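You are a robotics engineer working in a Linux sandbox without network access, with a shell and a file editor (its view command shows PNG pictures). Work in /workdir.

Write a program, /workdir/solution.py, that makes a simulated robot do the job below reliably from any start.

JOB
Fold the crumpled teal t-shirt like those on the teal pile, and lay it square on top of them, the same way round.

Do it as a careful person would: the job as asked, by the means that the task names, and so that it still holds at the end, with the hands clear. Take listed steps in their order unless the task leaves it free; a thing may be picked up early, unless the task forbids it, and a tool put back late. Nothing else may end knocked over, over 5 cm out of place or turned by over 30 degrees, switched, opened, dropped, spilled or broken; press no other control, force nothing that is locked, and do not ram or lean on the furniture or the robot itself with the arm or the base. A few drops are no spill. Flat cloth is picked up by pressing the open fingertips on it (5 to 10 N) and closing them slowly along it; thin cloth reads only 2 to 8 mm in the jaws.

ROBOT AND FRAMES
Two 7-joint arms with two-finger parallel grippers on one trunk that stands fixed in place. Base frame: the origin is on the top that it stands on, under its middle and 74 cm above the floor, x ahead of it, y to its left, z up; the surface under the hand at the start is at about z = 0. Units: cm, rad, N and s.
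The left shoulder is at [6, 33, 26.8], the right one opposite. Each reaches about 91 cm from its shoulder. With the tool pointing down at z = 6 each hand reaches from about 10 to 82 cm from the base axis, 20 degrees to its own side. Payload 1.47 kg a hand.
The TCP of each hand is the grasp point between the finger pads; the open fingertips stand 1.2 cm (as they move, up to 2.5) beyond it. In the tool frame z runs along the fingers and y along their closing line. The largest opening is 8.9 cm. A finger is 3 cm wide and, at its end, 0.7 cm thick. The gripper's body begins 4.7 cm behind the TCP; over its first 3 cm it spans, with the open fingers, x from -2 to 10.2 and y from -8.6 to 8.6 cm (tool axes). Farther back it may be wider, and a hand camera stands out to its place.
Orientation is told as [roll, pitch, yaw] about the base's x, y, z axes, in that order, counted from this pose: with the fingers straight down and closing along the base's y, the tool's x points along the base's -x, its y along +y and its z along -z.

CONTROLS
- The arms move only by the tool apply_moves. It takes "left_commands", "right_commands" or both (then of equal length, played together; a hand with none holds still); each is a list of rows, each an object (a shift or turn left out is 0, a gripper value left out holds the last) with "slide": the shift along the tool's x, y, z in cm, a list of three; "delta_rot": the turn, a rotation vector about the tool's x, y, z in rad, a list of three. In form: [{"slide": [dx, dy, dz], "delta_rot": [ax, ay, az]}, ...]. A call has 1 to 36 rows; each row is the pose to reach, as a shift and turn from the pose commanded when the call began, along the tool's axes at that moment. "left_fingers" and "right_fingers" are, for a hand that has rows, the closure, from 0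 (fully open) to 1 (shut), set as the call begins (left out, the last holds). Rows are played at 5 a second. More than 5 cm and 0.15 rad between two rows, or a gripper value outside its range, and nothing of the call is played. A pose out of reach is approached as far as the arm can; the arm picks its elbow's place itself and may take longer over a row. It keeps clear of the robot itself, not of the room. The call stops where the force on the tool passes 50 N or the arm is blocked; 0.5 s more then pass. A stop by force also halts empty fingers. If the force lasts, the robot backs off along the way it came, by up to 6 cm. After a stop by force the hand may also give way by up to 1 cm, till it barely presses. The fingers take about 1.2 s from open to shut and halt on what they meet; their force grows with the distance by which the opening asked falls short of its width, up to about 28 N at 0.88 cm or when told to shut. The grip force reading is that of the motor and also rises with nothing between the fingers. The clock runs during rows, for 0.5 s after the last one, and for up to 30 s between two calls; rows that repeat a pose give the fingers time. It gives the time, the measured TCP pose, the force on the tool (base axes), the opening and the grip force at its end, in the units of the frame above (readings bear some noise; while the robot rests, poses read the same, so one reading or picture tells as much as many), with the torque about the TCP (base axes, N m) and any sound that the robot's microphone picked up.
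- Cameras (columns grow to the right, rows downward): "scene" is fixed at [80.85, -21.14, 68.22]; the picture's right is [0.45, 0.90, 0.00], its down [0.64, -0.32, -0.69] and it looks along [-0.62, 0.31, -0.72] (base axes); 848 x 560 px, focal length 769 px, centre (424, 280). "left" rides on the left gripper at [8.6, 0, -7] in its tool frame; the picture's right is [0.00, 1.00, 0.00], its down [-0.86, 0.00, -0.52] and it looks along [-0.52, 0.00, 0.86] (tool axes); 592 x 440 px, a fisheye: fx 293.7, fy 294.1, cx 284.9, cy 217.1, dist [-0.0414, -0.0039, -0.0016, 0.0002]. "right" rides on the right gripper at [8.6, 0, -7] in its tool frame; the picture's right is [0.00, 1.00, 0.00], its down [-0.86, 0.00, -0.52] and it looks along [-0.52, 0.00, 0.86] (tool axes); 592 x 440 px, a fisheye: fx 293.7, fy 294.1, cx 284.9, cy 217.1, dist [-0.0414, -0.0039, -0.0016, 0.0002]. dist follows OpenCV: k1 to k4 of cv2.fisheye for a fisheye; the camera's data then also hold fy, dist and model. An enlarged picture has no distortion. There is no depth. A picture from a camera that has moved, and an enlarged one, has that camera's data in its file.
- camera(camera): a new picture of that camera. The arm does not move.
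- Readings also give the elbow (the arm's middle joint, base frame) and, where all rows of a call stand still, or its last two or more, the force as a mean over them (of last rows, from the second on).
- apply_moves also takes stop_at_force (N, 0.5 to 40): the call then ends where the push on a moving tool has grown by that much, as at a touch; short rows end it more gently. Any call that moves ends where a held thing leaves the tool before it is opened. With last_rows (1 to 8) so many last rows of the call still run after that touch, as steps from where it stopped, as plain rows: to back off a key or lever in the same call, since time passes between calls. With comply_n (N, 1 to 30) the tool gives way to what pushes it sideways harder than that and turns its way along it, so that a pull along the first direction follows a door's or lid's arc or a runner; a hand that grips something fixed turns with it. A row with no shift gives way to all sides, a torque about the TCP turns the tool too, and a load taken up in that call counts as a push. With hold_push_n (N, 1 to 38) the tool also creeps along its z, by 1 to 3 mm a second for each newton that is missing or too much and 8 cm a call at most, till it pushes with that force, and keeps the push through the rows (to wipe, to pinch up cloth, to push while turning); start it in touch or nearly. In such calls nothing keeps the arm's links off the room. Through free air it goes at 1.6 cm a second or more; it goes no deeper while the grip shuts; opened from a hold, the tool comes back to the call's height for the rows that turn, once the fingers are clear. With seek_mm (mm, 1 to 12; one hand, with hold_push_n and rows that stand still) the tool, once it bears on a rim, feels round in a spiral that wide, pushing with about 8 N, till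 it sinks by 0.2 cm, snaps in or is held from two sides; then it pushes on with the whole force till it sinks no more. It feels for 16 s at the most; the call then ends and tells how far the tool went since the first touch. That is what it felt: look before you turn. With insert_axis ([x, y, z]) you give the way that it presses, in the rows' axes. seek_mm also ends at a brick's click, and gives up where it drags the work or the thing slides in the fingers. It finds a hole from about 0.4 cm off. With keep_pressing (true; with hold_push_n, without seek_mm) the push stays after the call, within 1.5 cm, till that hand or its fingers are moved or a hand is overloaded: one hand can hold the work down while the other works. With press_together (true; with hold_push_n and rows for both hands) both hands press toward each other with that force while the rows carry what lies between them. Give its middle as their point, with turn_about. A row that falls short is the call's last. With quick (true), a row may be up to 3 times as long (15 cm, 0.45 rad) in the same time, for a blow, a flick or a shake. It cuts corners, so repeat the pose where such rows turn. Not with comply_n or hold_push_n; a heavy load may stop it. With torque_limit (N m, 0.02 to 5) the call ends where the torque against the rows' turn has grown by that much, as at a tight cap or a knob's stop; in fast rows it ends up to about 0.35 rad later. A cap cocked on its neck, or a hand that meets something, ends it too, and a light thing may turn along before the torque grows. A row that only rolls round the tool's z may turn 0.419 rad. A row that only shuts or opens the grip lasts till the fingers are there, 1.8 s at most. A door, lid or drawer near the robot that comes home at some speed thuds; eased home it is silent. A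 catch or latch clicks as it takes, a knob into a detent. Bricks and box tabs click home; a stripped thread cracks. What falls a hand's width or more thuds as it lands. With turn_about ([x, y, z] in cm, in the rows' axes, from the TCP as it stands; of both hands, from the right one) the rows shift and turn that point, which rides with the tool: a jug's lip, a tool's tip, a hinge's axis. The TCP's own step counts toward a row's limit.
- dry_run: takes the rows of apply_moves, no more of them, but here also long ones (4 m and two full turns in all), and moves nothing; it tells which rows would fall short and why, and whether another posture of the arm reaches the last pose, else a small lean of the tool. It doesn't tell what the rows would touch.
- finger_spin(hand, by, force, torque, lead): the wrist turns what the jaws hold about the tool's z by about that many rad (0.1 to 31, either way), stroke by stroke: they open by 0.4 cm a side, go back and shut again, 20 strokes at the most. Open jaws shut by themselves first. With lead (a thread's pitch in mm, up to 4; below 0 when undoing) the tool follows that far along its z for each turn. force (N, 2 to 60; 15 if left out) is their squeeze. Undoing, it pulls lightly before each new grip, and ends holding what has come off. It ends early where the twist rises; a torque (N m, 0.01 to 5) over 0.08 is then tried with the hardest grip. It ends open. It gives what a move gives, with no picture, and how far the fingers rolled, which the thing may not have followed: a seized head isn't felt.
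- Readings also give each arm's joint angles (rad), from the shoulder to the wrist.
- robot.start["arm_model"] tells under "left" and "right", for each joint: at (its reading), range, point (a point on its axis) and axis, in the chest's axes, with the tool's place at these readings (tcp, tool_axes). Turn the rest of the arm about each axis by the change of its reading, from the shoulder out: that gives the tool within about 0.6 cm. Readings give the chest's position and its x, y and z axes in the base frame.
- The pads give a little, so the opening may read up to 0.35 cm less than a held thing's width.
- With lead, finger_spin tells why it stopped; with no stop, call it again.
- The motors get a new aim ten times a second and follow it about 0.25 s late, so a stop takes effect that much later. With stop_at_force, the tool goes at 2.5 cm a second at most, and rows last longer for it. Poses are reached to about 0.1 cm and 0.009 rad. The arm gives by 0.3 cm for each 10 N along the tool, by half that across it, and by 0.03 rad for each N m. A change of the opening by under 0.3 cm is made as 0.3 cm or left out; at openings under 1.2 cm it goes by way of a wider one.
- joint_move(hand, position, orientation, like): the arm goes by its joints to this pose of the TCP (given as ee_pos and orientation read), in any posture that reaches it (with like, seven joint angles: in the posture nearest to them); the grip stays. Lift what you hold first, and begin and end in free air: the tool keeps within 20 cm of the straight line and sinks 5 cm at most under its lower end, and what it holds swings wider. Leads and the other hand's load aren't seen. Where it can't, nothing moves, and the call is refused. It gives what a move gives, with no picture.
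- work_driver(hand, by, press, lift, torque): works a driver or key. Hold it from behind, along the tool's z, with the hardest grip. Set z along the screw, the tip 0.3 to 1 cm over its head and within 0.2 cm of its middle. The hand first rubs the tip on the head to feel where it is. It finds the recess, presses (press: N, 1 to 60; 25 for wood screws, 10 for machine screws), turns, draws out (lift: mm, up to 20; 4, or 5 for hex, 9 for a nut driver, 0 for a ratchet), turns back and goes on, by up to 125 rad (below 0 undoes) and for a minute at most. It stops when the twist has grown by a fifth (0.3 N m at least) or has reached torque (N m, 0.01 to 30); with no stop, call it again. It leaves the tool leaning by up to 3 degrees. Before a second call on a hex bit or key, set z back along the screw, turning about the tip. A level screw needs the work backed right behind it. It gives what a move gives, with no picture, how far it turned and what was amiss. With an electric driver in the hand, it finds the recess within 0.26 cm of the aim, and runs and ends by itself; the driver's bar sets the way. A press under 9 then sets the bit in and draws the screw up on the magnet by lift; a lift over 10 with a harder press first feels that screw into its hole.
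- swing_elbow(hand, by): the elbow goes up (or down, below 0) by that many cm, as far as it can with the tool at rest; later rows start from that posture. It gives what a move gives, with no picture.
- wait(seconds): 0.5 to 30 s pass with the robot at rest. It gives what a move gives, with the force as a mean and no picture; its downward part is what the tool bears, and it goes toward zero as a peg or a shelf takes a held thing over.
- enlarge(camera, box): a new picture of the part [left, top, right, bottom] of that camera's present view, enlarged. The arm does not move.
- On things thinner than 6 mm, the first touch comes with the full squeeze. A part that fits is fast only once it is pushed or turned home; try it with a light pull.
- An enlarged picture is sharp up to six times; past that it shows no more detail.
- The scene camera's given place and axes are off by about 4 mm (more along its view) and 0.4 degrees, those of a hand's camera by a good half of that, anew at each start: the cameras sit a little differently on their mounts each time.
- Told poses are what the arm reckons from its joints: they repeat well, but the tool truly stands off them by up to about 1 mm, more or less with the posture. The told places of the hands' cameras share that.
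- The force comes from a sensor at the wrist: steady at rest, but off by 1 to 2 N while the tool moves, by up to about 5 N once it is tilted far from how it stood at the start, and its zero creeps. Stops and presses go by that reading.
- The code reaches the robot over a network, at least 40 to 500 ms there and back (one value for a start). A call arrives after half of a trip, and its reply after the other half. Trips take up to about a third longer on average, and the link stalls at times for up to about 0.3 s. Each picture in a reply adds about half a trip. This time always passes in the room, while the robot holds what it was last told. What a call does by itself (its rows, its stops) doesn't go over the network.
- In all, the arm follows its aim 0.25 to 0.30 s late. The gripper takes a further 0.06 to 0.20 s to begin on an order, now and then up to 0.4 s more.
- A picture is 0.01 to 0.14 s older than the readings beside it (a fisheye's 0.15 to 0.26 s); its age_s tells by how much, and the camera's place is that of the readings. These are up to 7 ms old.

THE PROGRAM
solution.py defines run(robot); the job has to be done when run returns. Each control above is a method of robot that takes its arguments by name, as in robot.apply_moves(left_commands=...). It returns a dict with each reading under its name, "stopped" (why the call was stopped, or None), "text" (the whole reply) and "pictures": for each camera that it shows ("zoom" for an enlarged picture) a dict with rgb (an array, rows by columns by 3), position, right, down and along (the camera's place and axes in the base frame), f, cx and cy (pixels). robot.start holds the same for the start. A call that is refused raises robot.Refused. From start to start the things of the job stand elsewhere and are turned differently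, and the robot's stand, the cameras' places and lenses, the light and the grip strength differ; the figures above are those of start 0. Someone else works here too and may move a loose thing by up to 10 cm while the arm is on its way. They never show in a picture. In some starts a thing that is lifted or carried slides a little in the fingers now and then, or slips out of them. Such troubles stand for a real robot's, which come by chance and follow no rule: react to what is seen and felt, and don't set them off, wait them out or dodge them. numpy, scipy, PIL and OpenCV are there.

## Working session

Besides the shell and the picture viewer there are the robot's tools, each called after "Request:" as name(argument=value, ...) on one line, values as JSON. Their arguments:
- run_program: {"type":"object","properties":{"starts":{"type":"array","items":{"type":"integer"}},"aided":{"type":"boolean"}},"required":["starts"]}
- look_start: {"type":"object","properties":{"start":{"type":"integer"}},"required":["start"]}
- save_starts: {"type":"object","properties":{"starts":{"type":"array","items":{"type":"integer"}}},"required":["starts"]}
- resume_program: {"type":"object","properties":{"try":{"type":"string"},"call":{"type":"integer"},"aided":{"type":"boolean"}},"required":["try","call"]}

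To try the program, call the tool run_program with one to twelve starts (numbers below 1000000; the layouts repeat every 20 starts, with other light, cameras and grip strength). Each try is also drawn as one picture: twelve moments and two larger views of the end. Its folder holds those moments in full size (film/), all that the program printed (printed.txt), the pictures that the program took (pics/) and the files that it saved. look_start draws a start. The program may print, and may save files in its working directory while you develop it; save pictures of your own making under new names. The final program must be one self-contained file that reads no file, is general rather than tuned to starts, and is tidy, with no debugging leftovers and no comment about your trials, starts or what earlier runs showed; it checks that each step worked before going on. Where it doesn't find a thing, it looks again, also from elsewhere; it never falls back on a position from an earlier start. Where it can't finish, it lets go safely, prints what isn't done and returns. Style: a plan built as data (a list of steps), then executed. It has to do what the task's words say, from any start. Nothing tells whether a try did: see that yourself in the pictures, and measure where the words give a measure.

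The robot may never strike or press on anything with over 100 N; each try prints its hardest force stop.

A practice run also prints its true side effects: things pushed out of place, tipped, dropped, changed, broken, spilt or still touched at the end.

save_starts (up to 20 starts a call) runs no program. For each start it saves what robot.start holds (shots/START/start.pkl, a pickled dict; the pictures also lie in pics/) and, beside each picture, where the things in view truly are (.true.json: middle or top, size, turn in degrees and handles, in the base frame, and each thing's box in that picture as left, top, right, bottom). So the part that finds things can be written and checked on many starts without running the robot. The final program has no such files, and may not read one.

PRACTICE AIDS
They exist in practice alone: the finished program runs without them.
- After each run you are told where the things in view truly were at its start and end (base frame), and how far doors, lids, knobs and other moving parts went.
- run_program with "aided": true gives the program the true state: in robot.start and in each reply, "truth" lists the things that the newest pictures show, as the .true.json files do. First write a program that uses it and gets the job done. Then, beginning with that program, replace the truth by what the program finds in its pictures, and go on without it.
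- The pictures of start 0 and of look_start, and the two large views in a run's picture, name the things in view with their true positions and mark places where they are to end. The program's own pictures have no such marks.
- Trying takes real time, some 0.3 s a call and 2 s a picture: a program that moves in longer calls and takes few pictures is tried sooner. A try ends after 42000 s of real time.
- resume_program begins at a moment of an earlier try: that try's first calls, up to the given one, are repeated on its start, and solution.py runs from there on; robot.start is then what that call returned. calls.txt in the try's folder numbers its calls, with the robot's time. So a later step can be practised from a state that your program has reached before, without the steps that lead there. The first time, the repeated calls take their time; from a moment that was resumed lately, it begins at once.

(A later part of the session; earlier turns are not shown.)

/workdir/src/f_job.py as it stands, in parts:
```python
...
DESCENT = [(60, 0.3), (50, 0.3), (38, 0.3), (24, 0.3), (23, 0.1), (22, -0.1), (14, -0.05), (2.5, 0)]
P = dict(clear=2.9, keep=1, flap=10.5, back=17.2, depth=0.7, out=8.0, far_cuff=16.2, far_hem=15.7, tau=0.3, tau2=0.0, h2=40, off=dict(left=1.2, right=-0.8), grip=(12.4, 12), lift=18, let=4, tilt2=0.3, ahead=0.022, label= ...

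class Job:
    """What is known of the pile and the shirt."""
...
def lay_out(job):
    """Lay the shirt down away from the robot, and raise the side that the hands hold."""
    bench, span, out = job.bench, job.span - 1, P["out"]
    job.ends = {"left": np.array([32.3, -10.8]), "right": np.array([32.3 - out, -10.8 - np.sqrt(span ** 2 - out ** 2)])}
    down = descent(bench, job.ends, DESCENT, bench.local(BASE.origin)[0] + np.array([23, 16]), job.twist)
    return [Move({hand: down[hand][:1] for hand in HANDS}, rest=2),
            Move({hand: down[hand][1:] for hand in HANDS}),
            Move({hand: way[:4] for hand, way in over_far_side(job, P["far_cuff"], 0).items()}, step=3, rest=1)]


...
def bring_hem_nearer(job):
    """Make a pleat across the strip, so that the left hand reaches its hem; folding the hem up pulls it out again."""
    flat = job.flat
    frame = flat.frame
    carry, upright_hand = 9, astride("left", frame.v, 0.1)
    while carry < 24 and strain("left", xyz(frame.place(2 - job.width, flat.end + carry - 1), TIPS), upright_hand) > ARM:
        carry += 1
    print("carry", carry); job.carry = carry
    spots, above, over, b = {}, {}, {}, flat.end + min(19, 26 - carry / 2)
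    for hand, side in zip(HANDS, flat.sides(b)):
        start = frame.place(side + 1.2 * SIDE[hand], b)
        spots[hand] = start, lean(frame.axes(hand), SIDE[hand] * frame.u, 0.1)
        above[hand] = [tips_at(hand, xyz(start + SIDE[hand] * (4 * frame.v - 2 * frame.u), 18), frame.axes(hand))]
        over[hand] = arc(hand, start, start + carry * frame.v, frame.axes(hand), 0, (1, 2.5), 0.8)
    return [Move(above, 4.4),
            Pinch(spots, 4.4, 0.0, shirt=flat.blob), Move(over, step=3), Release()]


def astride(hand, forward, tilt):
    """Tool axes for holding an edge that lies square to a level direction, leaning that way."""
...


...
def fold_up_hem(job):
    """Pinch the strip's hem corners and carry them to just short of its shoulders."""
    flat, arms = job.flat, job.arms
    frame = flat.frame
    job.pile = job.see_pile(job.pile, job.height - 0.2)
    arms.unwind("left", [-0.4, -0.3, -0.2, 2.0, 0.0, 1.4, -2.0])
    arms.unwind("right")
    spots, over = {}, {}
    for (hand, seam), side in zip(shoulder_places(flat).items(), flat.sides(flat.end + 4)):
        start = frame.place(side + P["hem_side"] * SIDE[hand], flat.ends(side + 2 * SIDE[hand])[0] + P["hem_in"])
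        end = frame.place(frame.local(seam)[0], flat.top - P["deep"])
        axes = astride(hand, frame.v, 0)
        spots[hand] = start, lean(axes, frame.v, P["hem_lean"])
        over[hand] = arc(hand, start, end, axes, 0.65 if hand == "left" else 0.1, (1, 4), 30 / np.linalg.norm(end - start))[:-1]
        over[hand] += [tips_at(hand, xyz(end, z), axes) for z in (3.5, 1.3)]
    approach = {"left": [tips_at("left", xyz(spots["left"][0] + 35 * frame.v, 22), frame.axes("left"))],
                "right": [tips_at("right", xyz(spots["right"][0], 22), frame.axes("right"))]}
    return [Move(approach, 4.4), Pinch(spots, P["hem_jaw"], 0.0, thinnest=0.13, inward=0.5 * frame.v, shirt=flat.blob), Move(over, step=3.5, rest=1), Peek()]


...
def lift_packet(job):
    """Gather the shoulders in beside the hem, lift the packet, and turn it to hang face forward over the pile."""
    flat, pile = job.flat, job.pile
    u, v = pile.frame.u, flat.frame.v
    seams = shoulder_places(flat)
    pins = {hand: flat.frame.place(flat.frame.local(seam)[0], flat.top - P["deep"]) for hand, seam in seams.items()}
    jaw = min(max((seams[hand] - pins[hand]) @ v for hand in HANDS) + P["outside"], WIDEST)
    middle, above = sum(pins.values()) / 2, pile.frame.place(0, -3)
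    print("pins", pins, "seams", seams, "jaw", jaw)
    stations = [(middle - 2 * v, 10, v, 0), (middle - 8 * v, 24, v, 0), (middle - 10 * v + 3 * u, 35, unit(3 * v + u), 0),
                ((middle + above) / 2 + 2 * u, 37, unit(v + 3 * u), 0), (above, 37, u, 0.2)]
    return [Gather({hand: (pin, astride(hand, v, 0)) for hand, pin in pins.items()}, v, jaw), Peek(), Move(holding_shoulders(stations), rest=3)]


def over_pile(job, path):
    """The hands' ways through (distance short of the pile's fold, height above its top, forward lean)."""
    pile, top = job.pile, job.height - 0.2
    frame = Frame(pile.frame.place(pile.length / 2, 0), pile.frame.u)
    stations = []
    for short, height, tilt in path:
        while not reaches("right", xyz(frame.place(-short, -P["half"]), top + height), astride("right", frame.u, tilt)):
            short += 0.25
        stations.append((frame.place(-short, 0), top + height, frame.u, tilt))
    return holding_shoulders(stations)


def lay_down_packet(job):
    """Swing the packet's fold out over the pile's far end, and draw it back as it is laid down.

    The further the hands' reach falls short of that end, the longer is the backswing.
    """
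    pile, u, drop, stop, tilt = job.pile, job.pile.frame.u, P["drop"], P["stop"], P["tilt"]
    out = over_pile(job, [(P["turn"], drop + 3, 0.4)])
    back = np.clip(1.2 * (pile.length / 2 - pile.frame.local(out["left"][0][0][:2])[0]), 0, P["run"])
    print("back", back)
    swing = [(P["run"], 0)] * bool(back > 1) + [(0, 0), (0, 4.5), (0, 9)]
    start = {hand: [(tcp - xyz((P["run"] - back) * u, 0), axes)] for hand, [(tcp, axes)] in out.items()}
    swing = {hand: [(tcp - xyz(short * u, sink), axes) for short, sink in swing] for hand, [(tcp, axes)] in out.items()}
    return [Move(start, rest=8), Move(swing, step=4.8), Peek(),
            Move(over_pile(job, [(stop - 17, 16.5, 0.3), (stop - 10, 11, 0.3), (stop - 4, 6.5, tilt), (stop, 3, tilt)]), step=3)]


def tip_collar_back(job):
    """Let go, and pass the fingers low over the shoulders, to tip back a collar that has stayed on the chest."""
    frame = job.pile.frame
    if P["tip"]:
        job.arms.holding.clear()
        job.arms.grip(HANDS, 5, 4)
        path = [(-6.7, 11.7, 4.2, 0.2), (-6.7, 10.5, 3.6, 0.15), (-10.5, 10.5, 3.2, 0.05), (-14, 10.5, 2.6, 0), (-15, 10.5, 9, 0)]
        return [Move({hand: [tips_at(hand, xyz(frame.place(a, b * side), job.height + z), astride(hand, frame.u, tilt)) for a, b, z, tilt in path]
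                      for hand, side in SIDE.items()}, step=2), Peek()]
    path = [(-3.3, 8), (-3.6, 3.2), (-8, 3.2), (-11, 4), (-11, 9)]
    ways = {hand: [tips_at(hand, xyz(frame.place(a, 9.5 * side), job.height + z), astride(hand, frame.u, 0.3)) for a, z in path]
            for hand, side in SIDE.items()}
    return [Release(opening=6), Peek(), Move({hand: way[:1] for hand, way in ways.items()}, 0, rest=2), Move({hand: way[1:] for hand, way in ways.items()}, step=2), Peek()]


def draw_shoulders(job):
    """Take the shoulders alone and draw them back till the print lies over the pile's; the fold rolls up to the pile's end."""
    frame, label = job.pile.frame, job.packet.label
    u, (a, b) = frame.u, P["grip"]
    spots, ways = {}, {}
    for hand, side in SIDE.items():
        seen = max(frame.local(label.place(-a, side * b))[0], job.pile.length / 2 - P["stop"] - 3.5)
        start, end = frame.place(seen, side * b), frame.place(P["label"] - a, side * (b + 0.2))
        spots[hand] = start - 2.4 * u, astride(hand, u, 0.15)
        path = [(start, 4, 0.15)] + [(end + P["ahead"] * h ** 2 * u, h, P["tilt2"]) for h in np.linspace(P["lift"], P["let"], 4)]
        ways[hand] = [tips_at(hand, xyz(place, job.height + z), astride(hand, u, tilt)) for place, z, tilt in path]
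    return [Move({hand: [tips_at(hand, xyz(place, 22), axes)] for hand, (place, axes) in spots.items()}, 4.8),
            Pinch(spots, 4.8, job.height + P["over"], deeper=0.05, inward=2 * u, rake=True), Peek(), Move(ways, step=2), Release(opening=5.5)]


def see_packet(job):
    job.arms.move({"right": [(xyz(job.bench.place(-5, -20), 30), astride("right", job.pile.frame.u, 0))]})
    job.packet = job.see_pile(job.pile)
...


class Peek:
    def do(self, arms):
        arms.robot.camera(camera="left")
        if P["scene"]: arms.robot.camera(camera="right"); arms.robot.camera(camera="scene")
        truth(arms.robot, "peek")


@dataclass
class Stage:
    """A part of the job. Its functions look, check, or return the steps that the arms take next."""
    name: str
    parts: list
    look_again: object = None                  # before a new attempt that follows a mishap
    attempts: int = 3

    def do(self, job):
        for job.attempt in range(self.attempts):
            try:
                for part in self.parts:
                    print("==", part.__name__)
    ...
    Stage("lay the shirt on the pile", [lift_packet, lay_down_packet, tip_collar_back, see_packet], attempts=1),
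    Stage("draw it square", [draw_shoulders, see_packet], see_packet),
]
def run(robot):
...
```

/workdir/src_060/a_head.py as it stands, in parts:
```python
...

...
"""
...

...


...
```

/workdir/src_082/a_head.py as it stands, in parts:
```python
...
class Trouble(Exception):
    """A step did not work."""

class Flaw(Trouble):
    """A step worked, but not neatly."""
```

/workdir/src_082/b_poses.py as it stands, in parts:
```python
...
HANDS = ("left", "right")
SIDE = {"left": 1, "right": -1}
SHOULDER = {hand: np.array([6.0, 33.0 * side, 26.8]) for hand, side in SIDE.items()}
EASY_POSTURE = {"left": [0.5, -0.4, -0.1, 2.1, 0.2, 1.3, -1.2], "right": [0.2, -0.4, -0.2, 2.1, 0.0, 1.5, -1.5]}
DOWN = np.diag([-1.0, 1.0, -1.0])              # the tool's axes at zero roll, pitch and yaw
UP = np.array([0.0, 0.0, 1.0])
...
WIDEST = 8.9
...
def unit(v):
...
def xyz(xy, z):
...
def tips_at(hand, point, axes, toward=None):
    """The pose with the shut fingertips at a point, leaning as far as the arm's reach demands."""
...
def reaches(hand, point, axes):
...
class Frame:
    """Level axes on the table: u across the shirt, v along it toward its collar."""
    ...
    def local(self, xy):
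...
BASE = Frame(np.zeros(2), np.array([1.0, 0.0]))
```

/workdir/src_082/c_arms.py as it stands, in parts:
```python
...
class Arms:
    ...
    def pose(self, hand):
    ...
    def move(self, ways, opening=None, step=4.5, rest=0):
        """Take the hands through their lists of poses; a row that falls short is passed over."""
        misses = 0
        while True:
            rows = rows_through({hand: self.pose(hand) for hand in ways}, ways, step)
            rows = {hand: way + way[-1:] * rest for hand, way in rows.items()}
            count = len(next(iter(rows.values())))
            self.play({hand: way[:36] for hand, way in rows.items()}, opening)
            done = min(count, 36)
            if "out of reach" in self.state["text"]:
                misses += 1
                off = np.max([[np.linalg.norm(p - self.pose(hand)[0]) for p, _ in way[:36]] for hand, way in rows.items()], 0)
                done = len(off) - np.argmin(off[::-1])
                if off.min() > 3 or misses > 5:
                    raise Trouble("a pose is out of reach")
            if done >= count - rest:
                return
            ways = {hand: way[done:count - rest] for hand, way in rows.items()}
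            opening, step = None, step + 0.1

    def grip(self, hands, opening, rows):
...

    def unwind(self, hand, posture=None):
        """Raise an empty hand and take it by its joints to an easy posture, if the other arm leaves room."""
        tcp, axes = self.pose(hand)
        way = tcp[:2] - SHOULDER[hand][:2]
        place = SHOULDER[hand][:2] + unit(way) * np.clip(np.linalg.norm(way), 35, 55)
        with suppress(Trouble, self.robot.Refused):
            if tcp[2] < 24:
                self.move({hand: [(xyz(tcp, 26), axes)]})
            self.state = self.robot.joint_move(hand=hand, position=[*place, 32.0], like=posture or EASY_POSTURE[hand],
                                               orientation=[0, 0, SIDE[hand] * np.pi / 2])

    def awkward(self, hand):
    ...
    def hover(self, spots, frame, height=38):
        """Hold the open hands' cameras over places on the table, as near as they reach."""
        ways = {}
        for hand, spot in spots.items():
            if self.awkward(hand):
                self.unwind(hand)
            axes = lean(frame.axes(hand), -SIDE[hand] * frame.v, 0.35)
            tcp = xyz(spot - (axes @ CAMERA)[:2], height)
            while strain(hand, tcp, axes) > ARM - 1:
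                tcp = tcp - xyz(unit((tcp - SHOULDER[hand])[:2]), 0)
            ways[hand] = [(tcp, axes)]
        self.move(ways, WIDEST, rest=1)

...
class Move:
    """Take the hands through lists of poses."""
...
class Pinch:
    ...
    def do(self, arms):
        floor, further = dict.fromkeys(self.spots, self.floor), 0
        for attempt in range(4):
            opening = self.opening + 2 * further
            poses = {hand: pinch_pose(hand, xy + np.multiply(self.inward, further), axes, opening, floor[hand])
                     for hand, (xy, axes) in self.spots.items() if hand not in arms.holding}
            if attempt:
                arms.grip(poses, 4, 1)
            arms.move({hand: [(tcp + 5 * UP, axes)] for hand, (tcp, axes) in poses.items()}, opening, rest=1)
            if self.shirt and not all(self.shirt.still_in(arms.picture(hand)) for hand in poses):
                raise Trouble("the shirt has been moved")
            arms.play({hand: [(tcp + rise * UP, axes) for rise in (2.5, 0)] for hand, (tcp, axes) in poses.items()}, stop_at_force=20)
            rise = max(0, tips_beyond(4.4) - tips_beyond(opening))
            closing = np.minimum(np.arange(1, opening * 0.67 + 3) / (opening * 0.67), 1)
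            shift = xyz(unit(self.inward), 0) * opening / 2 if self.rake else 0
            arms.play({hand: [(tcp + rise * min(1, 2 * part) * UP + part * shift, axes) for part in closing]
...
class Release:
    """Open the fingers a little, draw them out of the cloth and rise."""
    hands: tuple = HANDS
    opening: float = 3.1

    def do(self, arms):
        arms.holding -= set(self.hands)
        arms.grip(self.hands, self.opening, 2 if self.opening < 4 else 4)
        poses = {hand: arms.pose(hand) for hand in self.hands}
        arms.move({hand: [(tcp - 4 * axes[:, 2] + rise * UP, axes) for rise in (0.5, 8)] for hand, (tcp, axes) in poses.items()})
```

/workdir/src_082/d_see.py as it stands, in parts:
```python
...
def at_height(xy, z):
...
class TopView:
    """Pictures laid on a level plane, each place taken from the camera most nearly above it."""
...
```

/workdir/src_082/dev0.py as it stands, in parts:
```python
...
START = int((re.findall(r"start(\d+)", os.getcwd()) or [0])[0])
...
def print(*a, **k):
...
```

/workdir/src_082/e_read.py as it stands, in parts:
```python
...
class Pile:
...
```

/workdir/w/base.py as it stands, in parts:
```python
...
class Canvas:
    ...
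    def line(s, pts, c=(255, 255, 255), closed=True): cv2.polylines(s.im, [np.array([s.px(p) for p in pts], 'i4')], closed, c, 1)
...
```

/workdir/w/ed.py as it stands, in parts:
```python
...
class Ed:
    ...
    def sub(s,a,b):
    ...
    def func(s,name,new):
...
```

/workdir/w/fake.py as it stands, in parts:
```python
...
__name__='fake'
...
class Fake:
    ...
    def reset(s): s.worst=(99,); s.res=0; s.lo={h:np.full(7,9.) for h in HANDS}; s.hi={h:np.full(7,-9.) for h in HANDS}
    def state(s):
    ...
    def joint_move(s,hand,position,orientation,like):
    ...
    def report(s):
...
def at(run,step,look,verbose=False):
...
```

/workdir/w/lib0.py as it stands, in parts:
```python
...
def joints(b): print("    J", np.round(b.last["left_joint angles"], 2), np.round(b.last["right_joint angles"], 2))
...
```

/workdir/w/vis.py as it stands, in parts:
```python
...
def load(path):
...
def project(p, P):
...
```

```bash
cd /workdir && cp -r src src_086 && cat > w/x.py <<'EOF'
from ed import Ed
e=Ed('c_arms.py')
e.sub('''    def unwind(self, hand, posture=None):
        """Raise an empty hand and take it by its joints to an easy posture, if the other arm leaves room."""
        tcp, axes = self.pose(hand)
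        way = tcp[:2] - SHOULDER[hand][:2]
        place = SHOULDER[hand][:2] + unit(way) * np.clip(np.linalg.norm(way), 35, 55)
        with suppress(Trouble, self.robot.Refused):
            if tcp[2] < 24:
                self.move({hand: [(xyz(tcp, 26), axes)]})
            self.state = self.robot.joint_move(hand=hand, position=[*place, 32.0], like=posture or EASY_POSTURE[hand],
                                               orientation=[0, 0, SIDE[hand] * np.pi / 2])
''','''    def unwind(self, hand, posture=None, onward=()):
        """Raise an empty hand and take it by its joints to an easy posture, and on, if the other arm leaves room."""
        tcp, axes = self.pose(hand)
        way = tcp[:2] - SHOULDER[hand][:2]
        place = SHOULDER[hand][:2] + unit(way) * np.clip(np.linalg.norm(way), 35, 55)
        with suppress(Trouble):
            if tcp[2] < 24:
                self.move({hand: [(xyz(tcp, 26), axes)]})
        with suppress(self.robot.Refused):
            for tcp, axes in [(xyz(place, 32), BASE.axes(hand)), *onward]:
                self.state = self.robot.joint_move(hand=hand, position=tcp.tolist(), like=posture or EASY_POSTURE[hand],
                                                   orientation=Rotation.from_matrix(axes @ DOWN).as_euler("xyz").tolist())

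    def approach(self, poses, opening=None):
        """Take empty hands to poses in free air; an arm that winds up on the way goes there again by its joints."""
        ways = {hand: [pose] for hand, pose in poses.items()}
        with suppress(OutOfReach):
            self.move(ways, opening, rest=1)
        stuck = [hand for hand in poses if max(abs(np.array(self.state[hand + "_joint angles"][::2])) - (2.6, 2.6, 2.9, 2.9)) > 0]
        for hand in stuck:
            self.unwind(hand, onward=[(xyz(poses[hand][0], max(poses[hand][0][2], 20)), poses[hand][1])])
        if any(np.linalg.norm(tcp - self.pose(hand)[0]) > 0.5 for hand, (tcp, _) in poses.items()):
            self.move(ways, rest=1)
''')
e.sub('''raise Trouble("a pose is out of reach")''','''raise OutOfReach("a pose is out of reach")''')
e.sub('''        ways = {}
        for hand, spot in spots.items():
            if self.awkward''','''        poses = {}
        for hand, spot in spots.items():
            if self.awkward''')
e.sub('''            ways[hand] = [(tcp, axes)]
        self.move(ways, WIDEST, rest=1)''','''            poses[hand] = tcp, axes
        self.approach(poses, WIDEST)''')
e.sub('''            arms.move({hand: [(tcp + 5 * UP, axes)] for hand, (tcp, axes) in poses.items()}, opening, rest=1)''',
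'''            arms.approach({hand: (tcp + 5 * UP, axes) for hand, (tcp, axes) in poses.items()}, opening)''')
e.sub('''        arms.move({hand: [(tcp - 4 * axes[:, 2] + rise * UP, axes) for rise in (0.5, 8)] for hand, (tcp, axes) in poses.items()})''',
'''        with suppress(OutOfReach):
            arms.move({hand: [(tcp - 4 * axes[:, 2] + rise * UP, axes) for rise in (0.5, 8)] for hand, (tcp, axes) in poses.items()})''')
e=Ed('a_head.py')
e.sub('''class Flaw(Trouble):''','''class OutOfReach(Trouble):
    """An arm fell short of a pose."""


class Flaw(Trouble):''')
e=Ed('f_job.py')
e.func('tip_collar_back','''
def tip_collar_back(job):
    """Let go, and pass the fingers low over the shoulders, to tip back a collar that has stayed on the chest."""
    frame = job.pile.frame
    path = [(-6.7, 11.7, 4.2, 0.2), (-6.7, 10.5, 3.6, 0.15), (-10.5, 10.5, 3.2, 0.05), (-14, 10.5, 2.6, 0), (-15, 10.5, 9, 0)]
    return [Release(opening=5, rise=False),
            Move({hand: [tips_at(hand, xyz(frame.place(a, b * side), job.height + z), astride(hand, frame.u, tilt)) for a, b, z, tilt in path]
                  for hand, side in SIDE.items()}, step=2)]
''')
e.func('draw_shoulders','''
def draw_shoulders(job):
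    """Take the shoulders alone and draw them back till the print lies over the pile's; the fold rolls up to the pile's end."""
    frame, u = job.pile.frame, job.pile.frame.u
    hem = job.pile.length / 2 - P["stop"] - P["clear"]
    spots, ways = {}, {}
    for hand, side in SIDE.items():
        label = frame.local(job.packet.label.place(0, side * 11.5))[0]
        bite = min(label - P["bite"], hem)
        start, end = frame.place(bite, side * 11.5), frame.place(bite - label + P["label"], side * 11.7)
        spots[hand] = start - 2.4 * u, astride(hand, u, 0.15)
        path = [(start, 4, 0.15)] + [(end + P["ahead"] * h ** 2 * u, h, P["tilt2"]) for h in np.linspace(P["lift"], P["let"], 4)]
        ways[hand] = [tips_at(hand, xyz(place, job.height + z), astride(hand, u, tilt)) for place, z, tilt in path]
    return [Approach({hand: tips_at(hand, xyz(place, 22), axes) for hand, (place, axes) in spots.items()}, 4.8),
            Pinch(spots, 4.8, job.height + P["over"], deeper=0.05, inward=2 * u, rake=True), Move(ways, step=2), Release(opening=5.5)]
''')
e.sub('P = dict(clear=2.9,','P = dict(bite=13.3, clear=3.1,')
e.sub('''        above[hand] = [tips_at(hand, xyz(start + SIDE[hand] * (4 * frame.v - 2 * frame.u), 18), frame.axes(hand))]''','''        above[hand] = tips_at(hand, xyz(start + SIDE[hand] * (4 * frame.v - 2 * frame.u), 18), frame.axes(hand))''')
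e.sub('''    return [Move(above, 4.4),
            Pinch''','''    return [Approach(above, 4.4), Pinch''')
e.sub('''    approach = {"left": [tips_at("left", xyz(spots["left"][0] + 35 * frame.v, 22), frame.axes("left"))],
                "right": [tips_at("right", xyz(spots["right"][0], 22), frame.axes("right"))]}
    return [Move(approach, 4.4),''','''    above = {"left": tips_at("left", xyz(spots["left"][0] + 35 * frame.v, 22), frame.axes("left")),
             "right": tips_at("right", xyz(spots["right"][0], 22), frame.axes("right"))}
    return [Approach(above, 4.4),''')
e.sub('''[0] + P["hem_in"])''','''[0] + P["hem_in"][hand])''')
e.sub('hem_in=0.6','hem_in=dict(left=0.4, right=-0.2)')
e.sub('''Move(over, step=3.5, rest=1), Peek()]''','''Move(over, step=3.5, rest=1)]''')
e.sub('''v, jaw), Peek(), Move''','''v, jaw), Move''')
e=Ed('c_arms.py')
e.sub('''    opening: float = 3.1

    def do(self, arms):
        arms.holding -= set(self.hands)
        arms.grip(self.hands, self.opening, 2 if self.opening < 4 else 4)
        poses = {hand: arms.pose(hand) for hand in self.hands}
        with suppress(OutOfReach):
            arms.move(''','''    opening: float = 3.1
    rise: bool = True

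    def do(self, arms):
        arms.holding -= set(self.hands)
        arms.grip(self.hands, self.opening, 2 if self.opening < 4 else 4)
        poses = {hand: arms.pose(hand) for hand in self.hands}
        if self.rise:
            with suppress(OutOfReach):
                arms.move(''')
e.sub('''@dataclass
class Pinch:''','''@dataclass
class Approach:
    """Take the empty hands to poses in free air."""
    poses: dict
    opening: float

    def do(self, arms):
        arms.approach(self.poses, self.opening)


@dataclass
class Pinch:''')
EOF
cd w && python3 x.py && cd .. && sh mk.sh && ls shots | head -50; cat w/t8.py; cat w/fake.py
```

```text
0
1
10
11
12
13
14
15
16
17
18
19
2
3
4
5
6
7
8
9
exec(open('/workdir/w/fake.py').read())
Peek.do=lambda s,a:None
truth=lambda *a:None
_s=Fake.state
def st(s):
    d=_s(s); s.k=getattr(s,'k',0)+0.05
    for h in HANDS: d[h+'_gripper_width']+=s.k
    return d
Fake.state=st
Pinch.thickest=99
_p=print
def print(*a):
    if not str(a[0]).startswith('pins'): _p(*a)
def sp(job):
    job.height=3.9; job.packet=Pile(0,0,0,0,Frame(job.pile.frame.place(5,0),BASE.u)); return []
for r in ('039_start140','039_start141','039_start144','039_start147','039_start148','035_start132'):
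    job=at(r,'bring_hem_nearer',4,r[-3:] in sys.argv); job.bench.origin[1]=min(job.bench.origin[1],26)
    for f in (bring_hem_nearer,fold_up_hem,lift_packet,lay_down_packet,sp,draw_shoulders):
        job.arms.robot.reset(); job.arms.robot.k=0
        try: job.arms.run(f(job))
        except Trouble as e: print(e)
        if f is bring_hem_nearer:
            fl=job.flat; c=job.carry; fl.points[:,1]*=(67-c)/67; fl.end+=c
        print(r[-3:],job.pile.frame.origin,f.__name__[:9],job.arms.robot.report())
for r in ('039_start140','039_start141'):
  for a in (0,1):
    job=at(r,'lay_out',1); job.attempt=a; job.span=55; job.arms.run(lay_out(job)); print(job.arms.robot.report())
"""kinematic stand-in for the robot: plays plans offline and reports the arms' gap and joint limits"""
__name__='fake'
exec(open('/workdir/w/kin.py').read())
class Fake:
    def __init__(s,q,verbose=False):
        s.q=dict(zip(HANDS,q)); s.w=dict.fromkeys(HANDS,8.9); s.start=s.state(); s.reset(); s.verbose=verbose; s.n=0
    def reset(s): s.worst=(99,); s.res=0; s.lo={h:np.full(7,9.) for h in HANDS}; s.hi={h:np.full(7,-9.) for h in HANDS}
    def state(s):
        d=dict(stopped=None,text='',t=0)
        for h in HANDS:
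            t,r,p,_=fk(h,s.q[h]); d.update({h+'_ee_pos':t,h+'_orientation':Rotation.from_matrix(r@DOWN.T).as_euler('xyz'),h+'_gripper_width':max(s.w[h],0.36),h+'_grip_force':25,h+'_joint angles':s.q[h],h+'_elbow':p[3],h+'_ft_force':[0,0,0]})
        return d
    def show(s,g):
        if s.verbose:
            d=s.state(); f=lambda v,n=1:",".join(f"{x:.{n}f}" for x in v)
            print('  ',' | '.join(f"{f(d[h+'_ee_pos'],0)} o{f(d[h+'_orientation'])} j{f(s.q[h])} e{f(d[h+'_elbow'],0)}" for h in HANDS),*g)
    def apply_moves(s,**k):
        st={h:fk(h,s.q[h])[:2] for h in HANDS}; n=len(k.get('left_commands') or k['right_commands']); w=(99,)
        for i in range(n):
            for h in HANDS:
                if h+'_commands' in k:
                    c=k[h+'_commands'][i]; b=k[h+'_commands'][i-1] if i else dict(slide=[0,0,0],delta_rot=[0,0,0]); assert np.linalg.norm(np.subtract(c['slide'],b['slide']))<(14.9 if k.get('quick') else 4.98) and Rotation.from_matrix(turn(c['delta_rot'])@turn(b['delta_rot']).T).magnitude()<(0.44 if k.get('quick') else 0.148),'row %d too long'%i; t,r=st[h]; s.q[h],e=ik(h,t+r@c['slide'],r@turn(c['delta_rot']),s.q[h]); s.res=max(s.res,e)
                    s.lo[h]=np.minimum(s.lo[h],s.q[h]); s.hi[h]=np.maximum(s.hi[h],s.q[h])
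                    if h+'_fingers' in k: s.w[h]=8.9*(1-k[h+'_fingers'])
            w=min(w,gap(s.q['left'],s.q['right'])[0])
        s.worst=min(s.worst,w); s.show(w); return s.state()
    def joint_move(s,hand,position,orientation,like):
        s.q[hand],e=ik(hand,np.array(position),Rotation.from_euler('xyz',orientation).as_matrix()@DOWN,like); s.show(()); return s.state()
    def camera(s,camera): return {'pictures':{camera:None}}
    def report(s):
        return 'gap %s res %.1f'%(' '.join(map(str,s.worst)),s.res)+''.join(' | %s j2 %.1f j4 %.1f j6 %.1f j7 %.1f..%.1f'%(h[0],s.lo[h][1],s.hi[h][3],s.lo[h][5],s.lo[h][6],s.hi[h][6]) for h in HANDS)
Blob.still_in=lambda s,p:True
Job.see_pile=lambda s,p:(s.arms.hover({'left':p.frame.place(5,4)},p.frame),p)[1]
LAY = {1: (42, 35), 4: (47, 50), 7: (47, 35), 8: (42, 50), 16: (42, 50), 19: (42, 50), 11: (42, 45), 12: (37, 45), 18: (47, 50)}
def at(run,step,look,verbose=False):
    log=open(f'/workdir/runs/{run}/log.txt').read().split('\n'); i=log.index('== '+step)
    l=[x for x in log[:i] if x.startswith('#')][-1]
    job=Job(Fake(parse(l),verbose)); c=np.array(LAY.get(int(run.split('start')[1])%20,(47,45)),float)
    job.pile=Pile(Frame(c,BASE.u),35,27.8,3.8); job.bench=Frame(np.array([43.5,min(c[1]-19.4,32)]),BASE.u); job.width=28
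    ps=pickle.load(open(sorted(glob.glob(f'/workdir/runs/{run}/look*.pkl'))[look],'rb'))
    job.flat=Flat(TopView(ps,0.6).blobs(job.pile)[0],job.bench); return job
Fake.Refused=KeyError
```

```bash
cd /workdir && ls shots/5 shots/5/pics; python3 - <<'EOF'
import cv2,glob,numpy as np,json
ims=[cv2.imread(glob.glob(f'shots/{s}/pics/*scene*.png')[0]) for s in (5,17)]
cv2.imwrite('w/o.jpg',np.hstack(ims))
for s in (5,17,0):
    seen=set()
    for f in glob.glob(f'shots/{s}/pics/*.true.json'):
        d=json.load(open(f)); d=d if isinstance(d,list) else d.get('things',d)
        for t in d:
            k=(t['name'],tuple(t.get('centre',t.get('top',[]))))
            if k in seen: continue
            seen.add(k); print(s,{k:v for k,v in t.items() if k in('name','centre','size','yaw','top')})
EOF
```

```text
shots/5:
pics
start.pkl

shots/5/pics:
000_left.json
000_left.png
000_left.true.json
000_right.json
000_right.png
000_right.true.json
000_scene.json
000_scene.png
000_scene.true.json
5 {'name': 'teal t-shirt', 'centre': [25.7, -3.0, 2.0]}
5 {'name': 'folded teal t-shirt', 'centre': [58.0, 33.9, 2.9], 'size': [28.6, 37.2, 2.0], 'yaw': 46.0}
5 {'name': 'folded teal t-shirt', 'centre': [58.0, 34.8, 0.9], 'size': [28.6, 37.2, 2.0], 'yaw': 44.0}
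17 {'name': 'teal t-shirt', 'centre': [45.8, 1.5, 2.0]}
0 {'name': 'teal t-shirt', 'centre': [47.2, 4.0, 2.0]}
0 {'name': 'folded teal t-shirt', 'centre': [47.0, 45.0, 2.9], 'size': [28.6, 37.2, 2.0], 'yaw': 91.0}
0 {'name': 'folded teal t-shirt', 'centre': [46.4, 45.7, 0.9], 'size': [28.6, 37.2, 2.0], 'yaw': 89.0}
```

View /workdir/w/o.jpg

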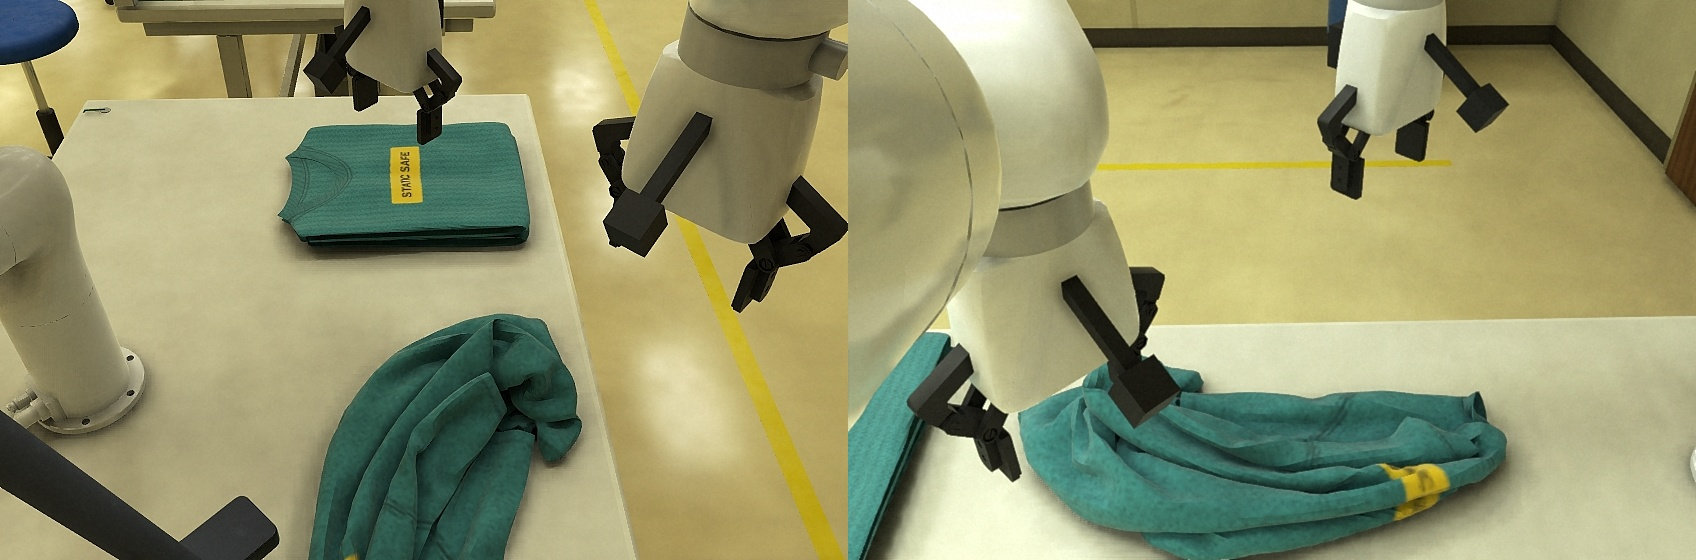

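Request:
look_start(start=17)

```text
t: 0.0
left_ee_pos: [41.52, 20.48, 25.37]
left_orientation: [-0.002, -0.002, 0.0]
left_ft_force: [0.0, 0.0, 0.0]
left_torque: [0.0, 0.0, 0.0]
left_gripper_width: 8.88
left_grip_force: 0.1
left_joint angles: [1.269, -0.496, -0.796, 2.285, -0.367, 1.239, -2.478]
left_elbow: [6.4, 44.3, 54.3]
right_ee_pos: [43.48, -15.81, 29.11]
right_orientation: [0.0, 0.0, 0.0]
right_ft_force: [0.0, 0.0, 0.0]
right_torque: [0.0, 0.0, 0.0]
right_gripper_width: 8.88
right_grip_force: 0.1
right_joint angles: [1.155, -0.286, -0.642, 2.091, -0.176, 1.286, -2.559]
right_elbow: [7.21, -38.08, 56.1]
chest position: [0.0, 0.0, 26.81]
chest axes: [[1.0, -0.0002, 0.0], [0.0002, 1.0, 0.0], [0.0, 0.0, 1.0]]
pictures: runs/087_start17/pics/000_scene.png, runs/087_start17/pics/000_right.png, runs/087_start17/pics/000_left.png
```

```bash
cd /workdir && cat w/base.py; cat > w/t9.py <<'EOF'
exec(open('/workdir/w/base.py').read())
from vis import load
ims=[]
TopView.LOW,TopView.HIGH=np.array([-45.,-85]),np.array([125.,95])
for s in (5,17):
    ps=[load(f) for f in sorted(glob.glob(f'/workdir/shots/{s}/pics/*.png'))]
    sc=[p for p in ps if p.get('model')!='fisheye']; hs=[p for p in ps if p.get('model')=='fisheye']
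    t=TopView(hs,0); u,v=project(sc[0],at_height(t.xy,0)); im2=cv2.remap(sc[0]['rgb'],u,v,cv2.INTER_LINEAR)
    im=np.where(t.seen[...,None],t.rgb,im2)[...,::-1].copy()
    P_=lambda x,y:(int((y+85)/.2),int((x+45)/.2))
    for x in range(-40,121,20): cv2.line(im,P_(x,-85),P_(x,95),(200,200,200),1)
    for y in range(-80,91,20): cv2.line(im,P_(-45,y),P_(125,y),(200,200,200),1)
    for c in ((6,33),(6,-33)):
        cv2.circle(im,P_(*c),35,(0,0,255),2); cv2.circle(im,P_(*c),350,(255,0,0),1); cv2.circle(im,P_(*c),435,(255,0,255),1)
    cv2.circle(im,P_(0,0),15,(0,0,255),2)
    ims.append(im[::-1,::-1])
cv2.imwrite('/workdir/w/o.jpg',np.hstack(ims))
EOF
python3 w/t9.py
```

```text
import sys, glob, pickle, os
sys.path.insert(0, '/workdir/w')
for f in sorted(glob.glob('/workdir/src/[a-z]_*.py')): exec(compile(open(f).read(), f, 'exec'))
from mont import mont
def pk(run, name): return pickle.load(open(f'/workdir/runs/{run}/{name}.pkl', 'rb'))
class Canvas:
    def __init__(s, view, lo, hi, k=1):
        i0, j0 = ((np.array(lo) - view.LOW) / CELL).astype(int); i1, j1 = ((np.array(hi) - view.LOW) / CELL).astype(int)
        s.lo = view.LOW + np.array([i0, j0]) * CELL; s.k = k / CELL
        s.im = cv2.resize(np.ascontiguousarray(view.rgb[i0:i1, j0:j1, ::-1]), None, fx=k, fy=k)
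    def px(s, p): return tuple(int(round(x)) for x in ((np.array(p)[:2] - s.lo) * s.k)[::-1])
    def dot(s, p, c=(0, 0, 255), m=0): cv2.drawMarker(s.im, s.px(p), c, m, 8, 1)
    def line(s, pts, c=(255, 255, 255), closed=True): cv2.polylines(s.im, [np.array([s.px(p) for p in pts], 'i4')], closed, c, 1)
    def text(s, t, y=14): cv2.putText(s.im, t, (3, y), 0, 0.45, (0, 0, 255), 1)
```

View /workdir/w/o.jpg

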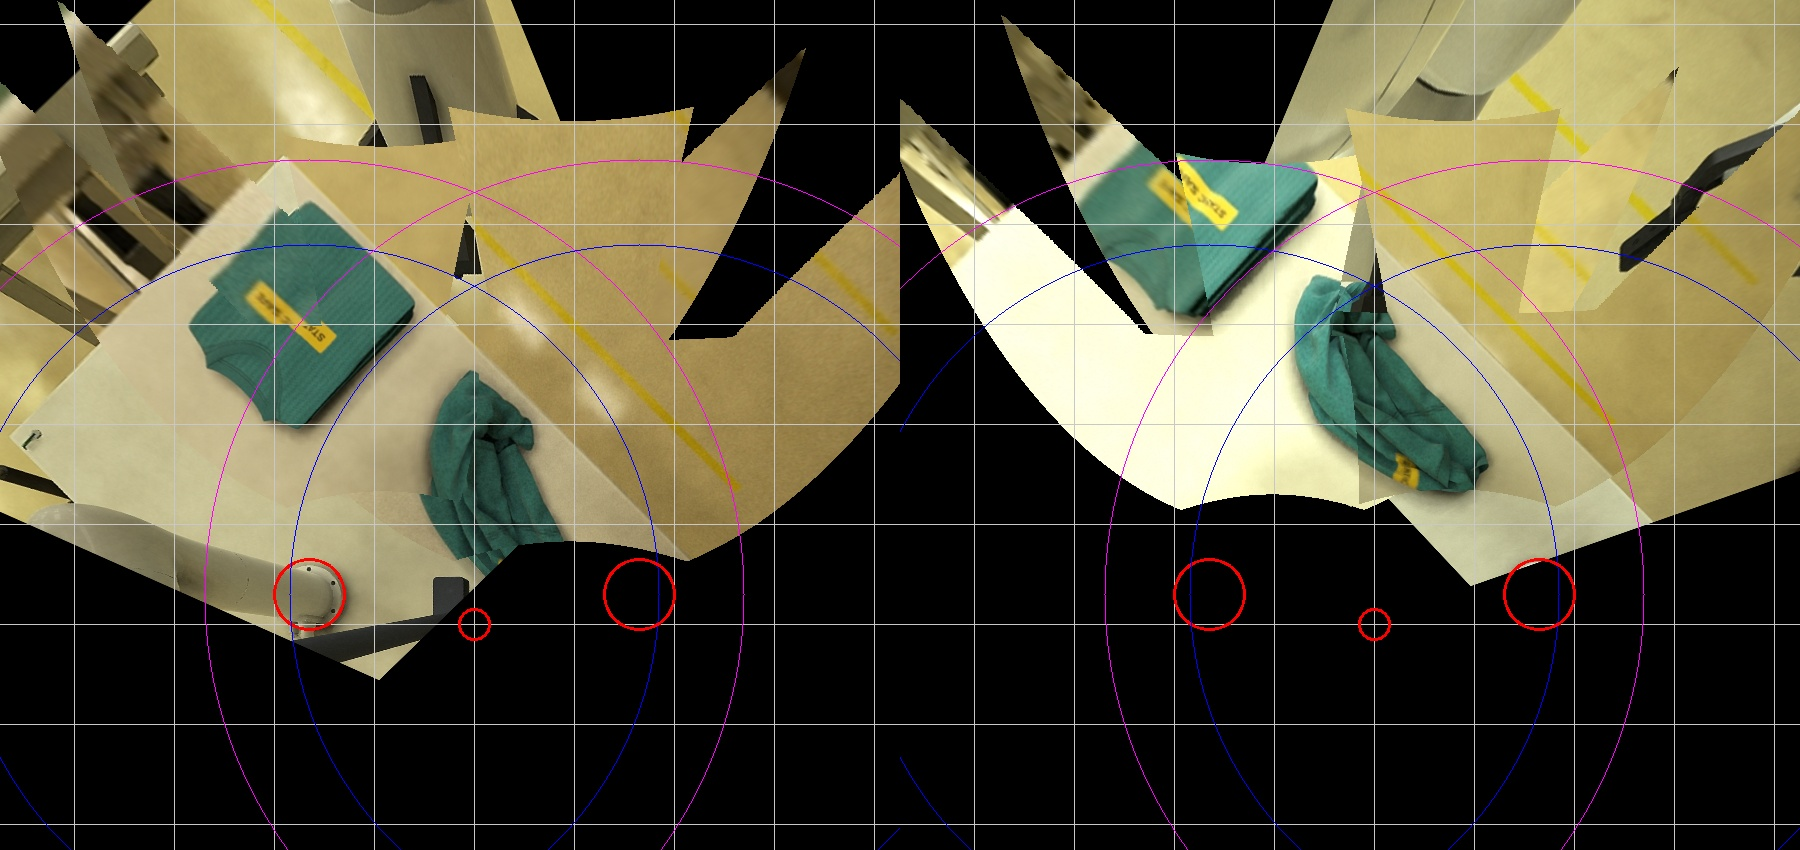

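```bash
cd /workdir && cat > w/x.py <<'EOF'
from ed import Ed
e=Ed('f_job.py')
e.func('over_pile','''
def over_pile(job, path):
    """The hands' ways through (distance short of the pile's fold, height above its top, forward lean).

    Where the right hand falls short, the left one leads by a little.
    """
    pile, top = job.pile, job.height - 0.2
    frame = Frame(pile.frame.place(pile.length / 2, 0), pile.frame.u)
    ways = {hand: [] for hand in HANDS}
    for short, height, tilt in path:
        lag = 0
        while lag < 30 and not reaches("right", xyz(frame.place(-short - lag, -P["half"]), top + height), astride("right", frame.u, tilt)):
            lag += 0.25
        for hand, behind in zip(HANDS, (max(lag - P["lead"], 0), lag)):
            ways[hand].append(tips_at(hand, xyz(frame.place(-short - behind, SIDE[hand] * P["half"]), top + height), astride(hand, frame.u, tilt)))
    return ways
''')
e.func('lay_down_packet','''
def lay_down_packet(job):
    """Swing the packet's fold out over the pile's far end, and draw it back as it is laid down."""
    u, drop, stop, tilt = job.pile.frame.u, P["drop"], P["stop"], P["tilt"]
    swing = {hand: [(tcp - xyz(short * u, sink + P["sag"] * axes[2, 2]), axes) for short, sink in [(P["run"], 0), (0, 0), (0, 4.5), (0, 9)]]
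             for hand, [(tcp, axes)] in over_pile(job, [(P["turn"], drop + 3, 0.4)]).items()}
    return [Move({hand: way[:1] for hand, way in swing.items()}, rest=8), Move({hand: way[1:] for hand, way in swing.items()}, step=4.8), Peek(),
            Move(over_pile(job, [(stop - 17, 16.5, 0.3), (stop - 10, 11, 0.3), (stop - 4, 6.5, tilt), (stop, 3, tilt)]), step=3)]
''')
e.sub('P = dict(','P = dict(lead=2.5, sag=2.2, ')
e.sub('''class Peek:''','''def check_square(job):
    see_packet(job)
    frame, label = job.pile.frame, job.packet.label
    if (abs(frame.local(label.origin) - (P["label"], 0)) > 2).any() or abs(label.u @ frame.v) > 0.12:
        raise Flaw("the shirt does not lie square on the pile")


class Peek:''')
e.sub('[draw_shoulders, see_packet], see_packet),','[draw_shoulders, check_square], see_packet, attempts=2),')
e.sub('job.ends, DESCENT,','job.ends, [(h, s * P["skew"] / 0.3) for h, s in DESCENT],')
EOF
cd w && python3 x.py && cd .. && cat > w/v.py <<'EOF'
def vary():
    P["skew"] = (0.3, 0.23)[START % 2]
def resume2(job):
    pass
EOF
sh mk.sh && cat > w/t8.py <<'EOF'
exec(open('/workdir/w/fake.py').read())
Peek.do=lambda s,a:None
truth=lambda *a:None
_s=Fake.state
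def st(s):
    d=_s(s); s.k=getattr(s,'k',0)+0.05
    for h in HANDS: d[h+'_gripper_width']+=s.k
    return d
Fake.state=st
Job.see_pile=lambda s,p,h=0:(s.arms.hover({'left':p.frame.place(5,4)},p.frame),p)[1]
Pinch.thickest=99
P['skew']=0.3
_p=print
def print(*a):
    if not str(a[0]).startswith(('pins','carry')): _p(*a)
def sp(job):
    job.packet=Pile(0,0,0,0,Frame(job.pile.frame.place(3,0),BASE.u)); return []
for r in ('039_start140','039_start141','039_start144','035_start132'):
    job=at(r,'bring_hem_nearer',4,r[-3:] in sys.argv); job.bench.origin[1]=min(job.bench.origin[1],26); job.height=3.9
    for f in (bring_hem_nearer,fold_up_hem,lift_packet,lay_down_packet,tip_collar_back,sp,draw_shoulders):
        job.arms.robot.reset(); job.arms.robot.k=0
        try: job.arms.run(f(job))
        except Trouble as e: print(e)
        if f is bring_hem_nearer:
            fl=job.flat; c=job.carry; fl.points[:,1]*=(67-c)/67; fl.end+=c
        if f is not sp: print(r[-3:],job.pile.frame.origin,f.__name__[:9],job.arms.robot.report())
EOF
python3 w/t8.py
```

```text
140 [47. 45.] bring_hem gap 11.6 hand fore res 0.0 | l j2 -0.4 j4 2.2 j6 0.7 j7 -1.3..-0.2 | r j2 -0.3 j4 2.1 j6 0.7 j7 -1.7..-1.2
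140 [47. 45.] fold_up_h gap 11.7 hand fore res 0.0 | l j2 -0.5 j4 2.9 j6 0.4 j7 -2.3..1.4 | r j2 0.1 j4 2.2 j6 0.6 j7 -1.5..0.6
140 [47. 45.] lift_pack gap 12.5 cam hand res 0.0 | l j2 0.1 j4 2.9 j6 0.3 j7 -1.2..1.1 | r j2 0.5 j4 1.3 j6 0.8 j7 0.4..2.4
140 [47. 45.] lay_down_ gap 15.1 cam hand res 0.0 | l j2 1.2 j4 2.6 j6 1.5 j7 -1.4..-1.2 | r j2 0.6 j4 1.4 j6 0.0 j7 2.5..3.1
140 [47. 45.] tip_colla gap 13.4 cam hand res 0.0 | l j2 1.6 j4 2.6 j6 1.5 j7 -1.4..-1.3 | r j2 0.9 j4 1.0 j6 0.9 j7 2.5..2.7
140 [47. 45.] draw_shou gap 14.3 cam hand res 0.0 | l j2 1.5 j4 2.7 j6 1.7 j7 -1.5..-1.3 | r j2 0.8 j4 1.0 j6 1.1 j7 2.6..2.7
141 [42. 35.] bring_hem gap 9.7 hand fore res 0.0 | l j2 -0.3 j4 2.0 j6 0.7 j7 -1.1..-0.2 | r j2 -0.1 j4 2.1 j6 0.7 j7 -2.0..-1.3
141 [42. 35.] fold_up_h gap 11.2 hand fore res 0.0 | l j2 -0.5 j4 2.9 j6 0.1 j7 -2.0..1.4 | r j2 0.1 j4 2.1 j6 0.6 j7 -1.5..0.4
141 [42. 35.] lift_pack gap 11.7 hand fore res 0.0 | l j2 -0.4 j4 2.7 j6 0.3 j7 -0.9..1.1 | r j2 0.4 j4 1.6 j6 0.7 j7 0.3..2.4
141 [42. 35.] lay_down_ gap 14.8 cam hand res 0.0 | l j2 1.3 j4 2.8 j6 1.7 j7 -1.2..-0.9 | r j2 0.4 j4 1.7 j6 0.7 j7 2.3..2.7
141 [42. 35.] tip_colla gap 12.4 cam hand res 0.0 | l j2 1.8 j4 2.8 j6 1.7 j7 -1.2..-1.0 | r j2 0.5 j4 1.7 j6 0.8 j7 2.5..2.7
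141 [42. 35.] draw_shou gap 13.2 cam hand res 0.0 | l j2 1.7 j4 2.9 j6 1.9 j7 -1.2..-1.0 | r j2 0.4 j4 1.7 j6 0.8 j7 2.6..2.8
144 [47. 50.] bring_hem gap 11.0 hand fore res 0.0 | l j2 -0.4 j4 2.2 j6 0.7 j7 -1.3..-0.3 | r j2 -0.4 j4 2.1 j6 0.7 j7 -1.6..-1.2
144 [47. 50.] fold_up_h gap 10.5 hand fore res 0.0 | l j2 -0.6 j4 2.9 j6 0.5 j7 -2.4..1.4 | r j2 0.0 j4 2.2 j6 0.6 j7 -1.5..0.6
144 [47. 50.] lift_pack gap 12.7 cam cam res 0.0 | l j2 -0.6 j4 2.9 j6 0.3 j7 -2.2..0.5 | r j2 0.5 j4 1.3 j6 0.8 j7 0.5..2.5
144 [47. 50.] lay_down_ gap 16.6 cam hand res 0.0 | l j2 -0.1 j4 2.5 j6 0.4 j7 -2.9..-2.2 | r j2 0.6 j4 1.4 j6 -0.2 j7 2.5..3.1
144 [47. 50.] tip_colla gap 14.9 cam hand res 0.0 | l j2 -0.2 j4 2.5 j6 0.4 j7 -2.9..-2.3 | r j2 0.9 j4 1.0 j6 0.7 j7 2.4..2.6
144 [47. 50.] draw_shou gap 15.7 cam hand res 0.0 | l j2 -0.5 j4 2.7 j6 0.5 j7 -2.8..-2.3 | r j2 0.8 j4 1.0 j6 0.9 j7 2.4..2.6
132 [37. 45.] bring_hem gap 12.1 hand fore res 0.0 | l j2 -0.5 j4 2.2 j6 0.6 j7 -1.2..-0.2 | r j2 -0.3 j4 2.1 j6 0.7 j7 -1.7..-1.2
132 [37. 45.] fold_up_h gap 11.1 hand fore res 0.0 | l j2 -0.6 j4 3.0 j6 0.5 j7 -2.1..1.5 | r j2 0.1 j4 2.2 j6 0.6 j7 -1.5..0.6
132 [37. 45.] lift_pack gap 12.3 cam hand res 0.0 | l j2 0.2 j4 2.9 j6 0.3 j7 -1.1..1.1 | r j2 0.5 j4 1.3 j6 0.8 j7 0.5..2.6
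132 [37. 45.] lay_down_ gap 14.8 cam hand res 0.0 | l j2 1.5 j4 2.8 j6 1.7 j7 -1.6..-1.1 | r j2 0.5 j4 1.3 j6 0.5 j7 2.6..2.8
132 [37. 45.] tip_colla gap 12.4 cam hand res 0.0 | l j2 1.8 j4 2.8 j6 1.7 j7 -1.6..-1.4 | r j2 0.9 j4 1.1 j6 1.1 j7 2.7..2.8
132 [37. 45.] draw_shou gap 13.5 cam hand res 0.0 | l j2 -1.2 j4 2.9 j6 0.7 j7 -2.1..-1.4 | r j2 0.7 j4 1.1 j6 1.1 j7 2.7..2.7
```

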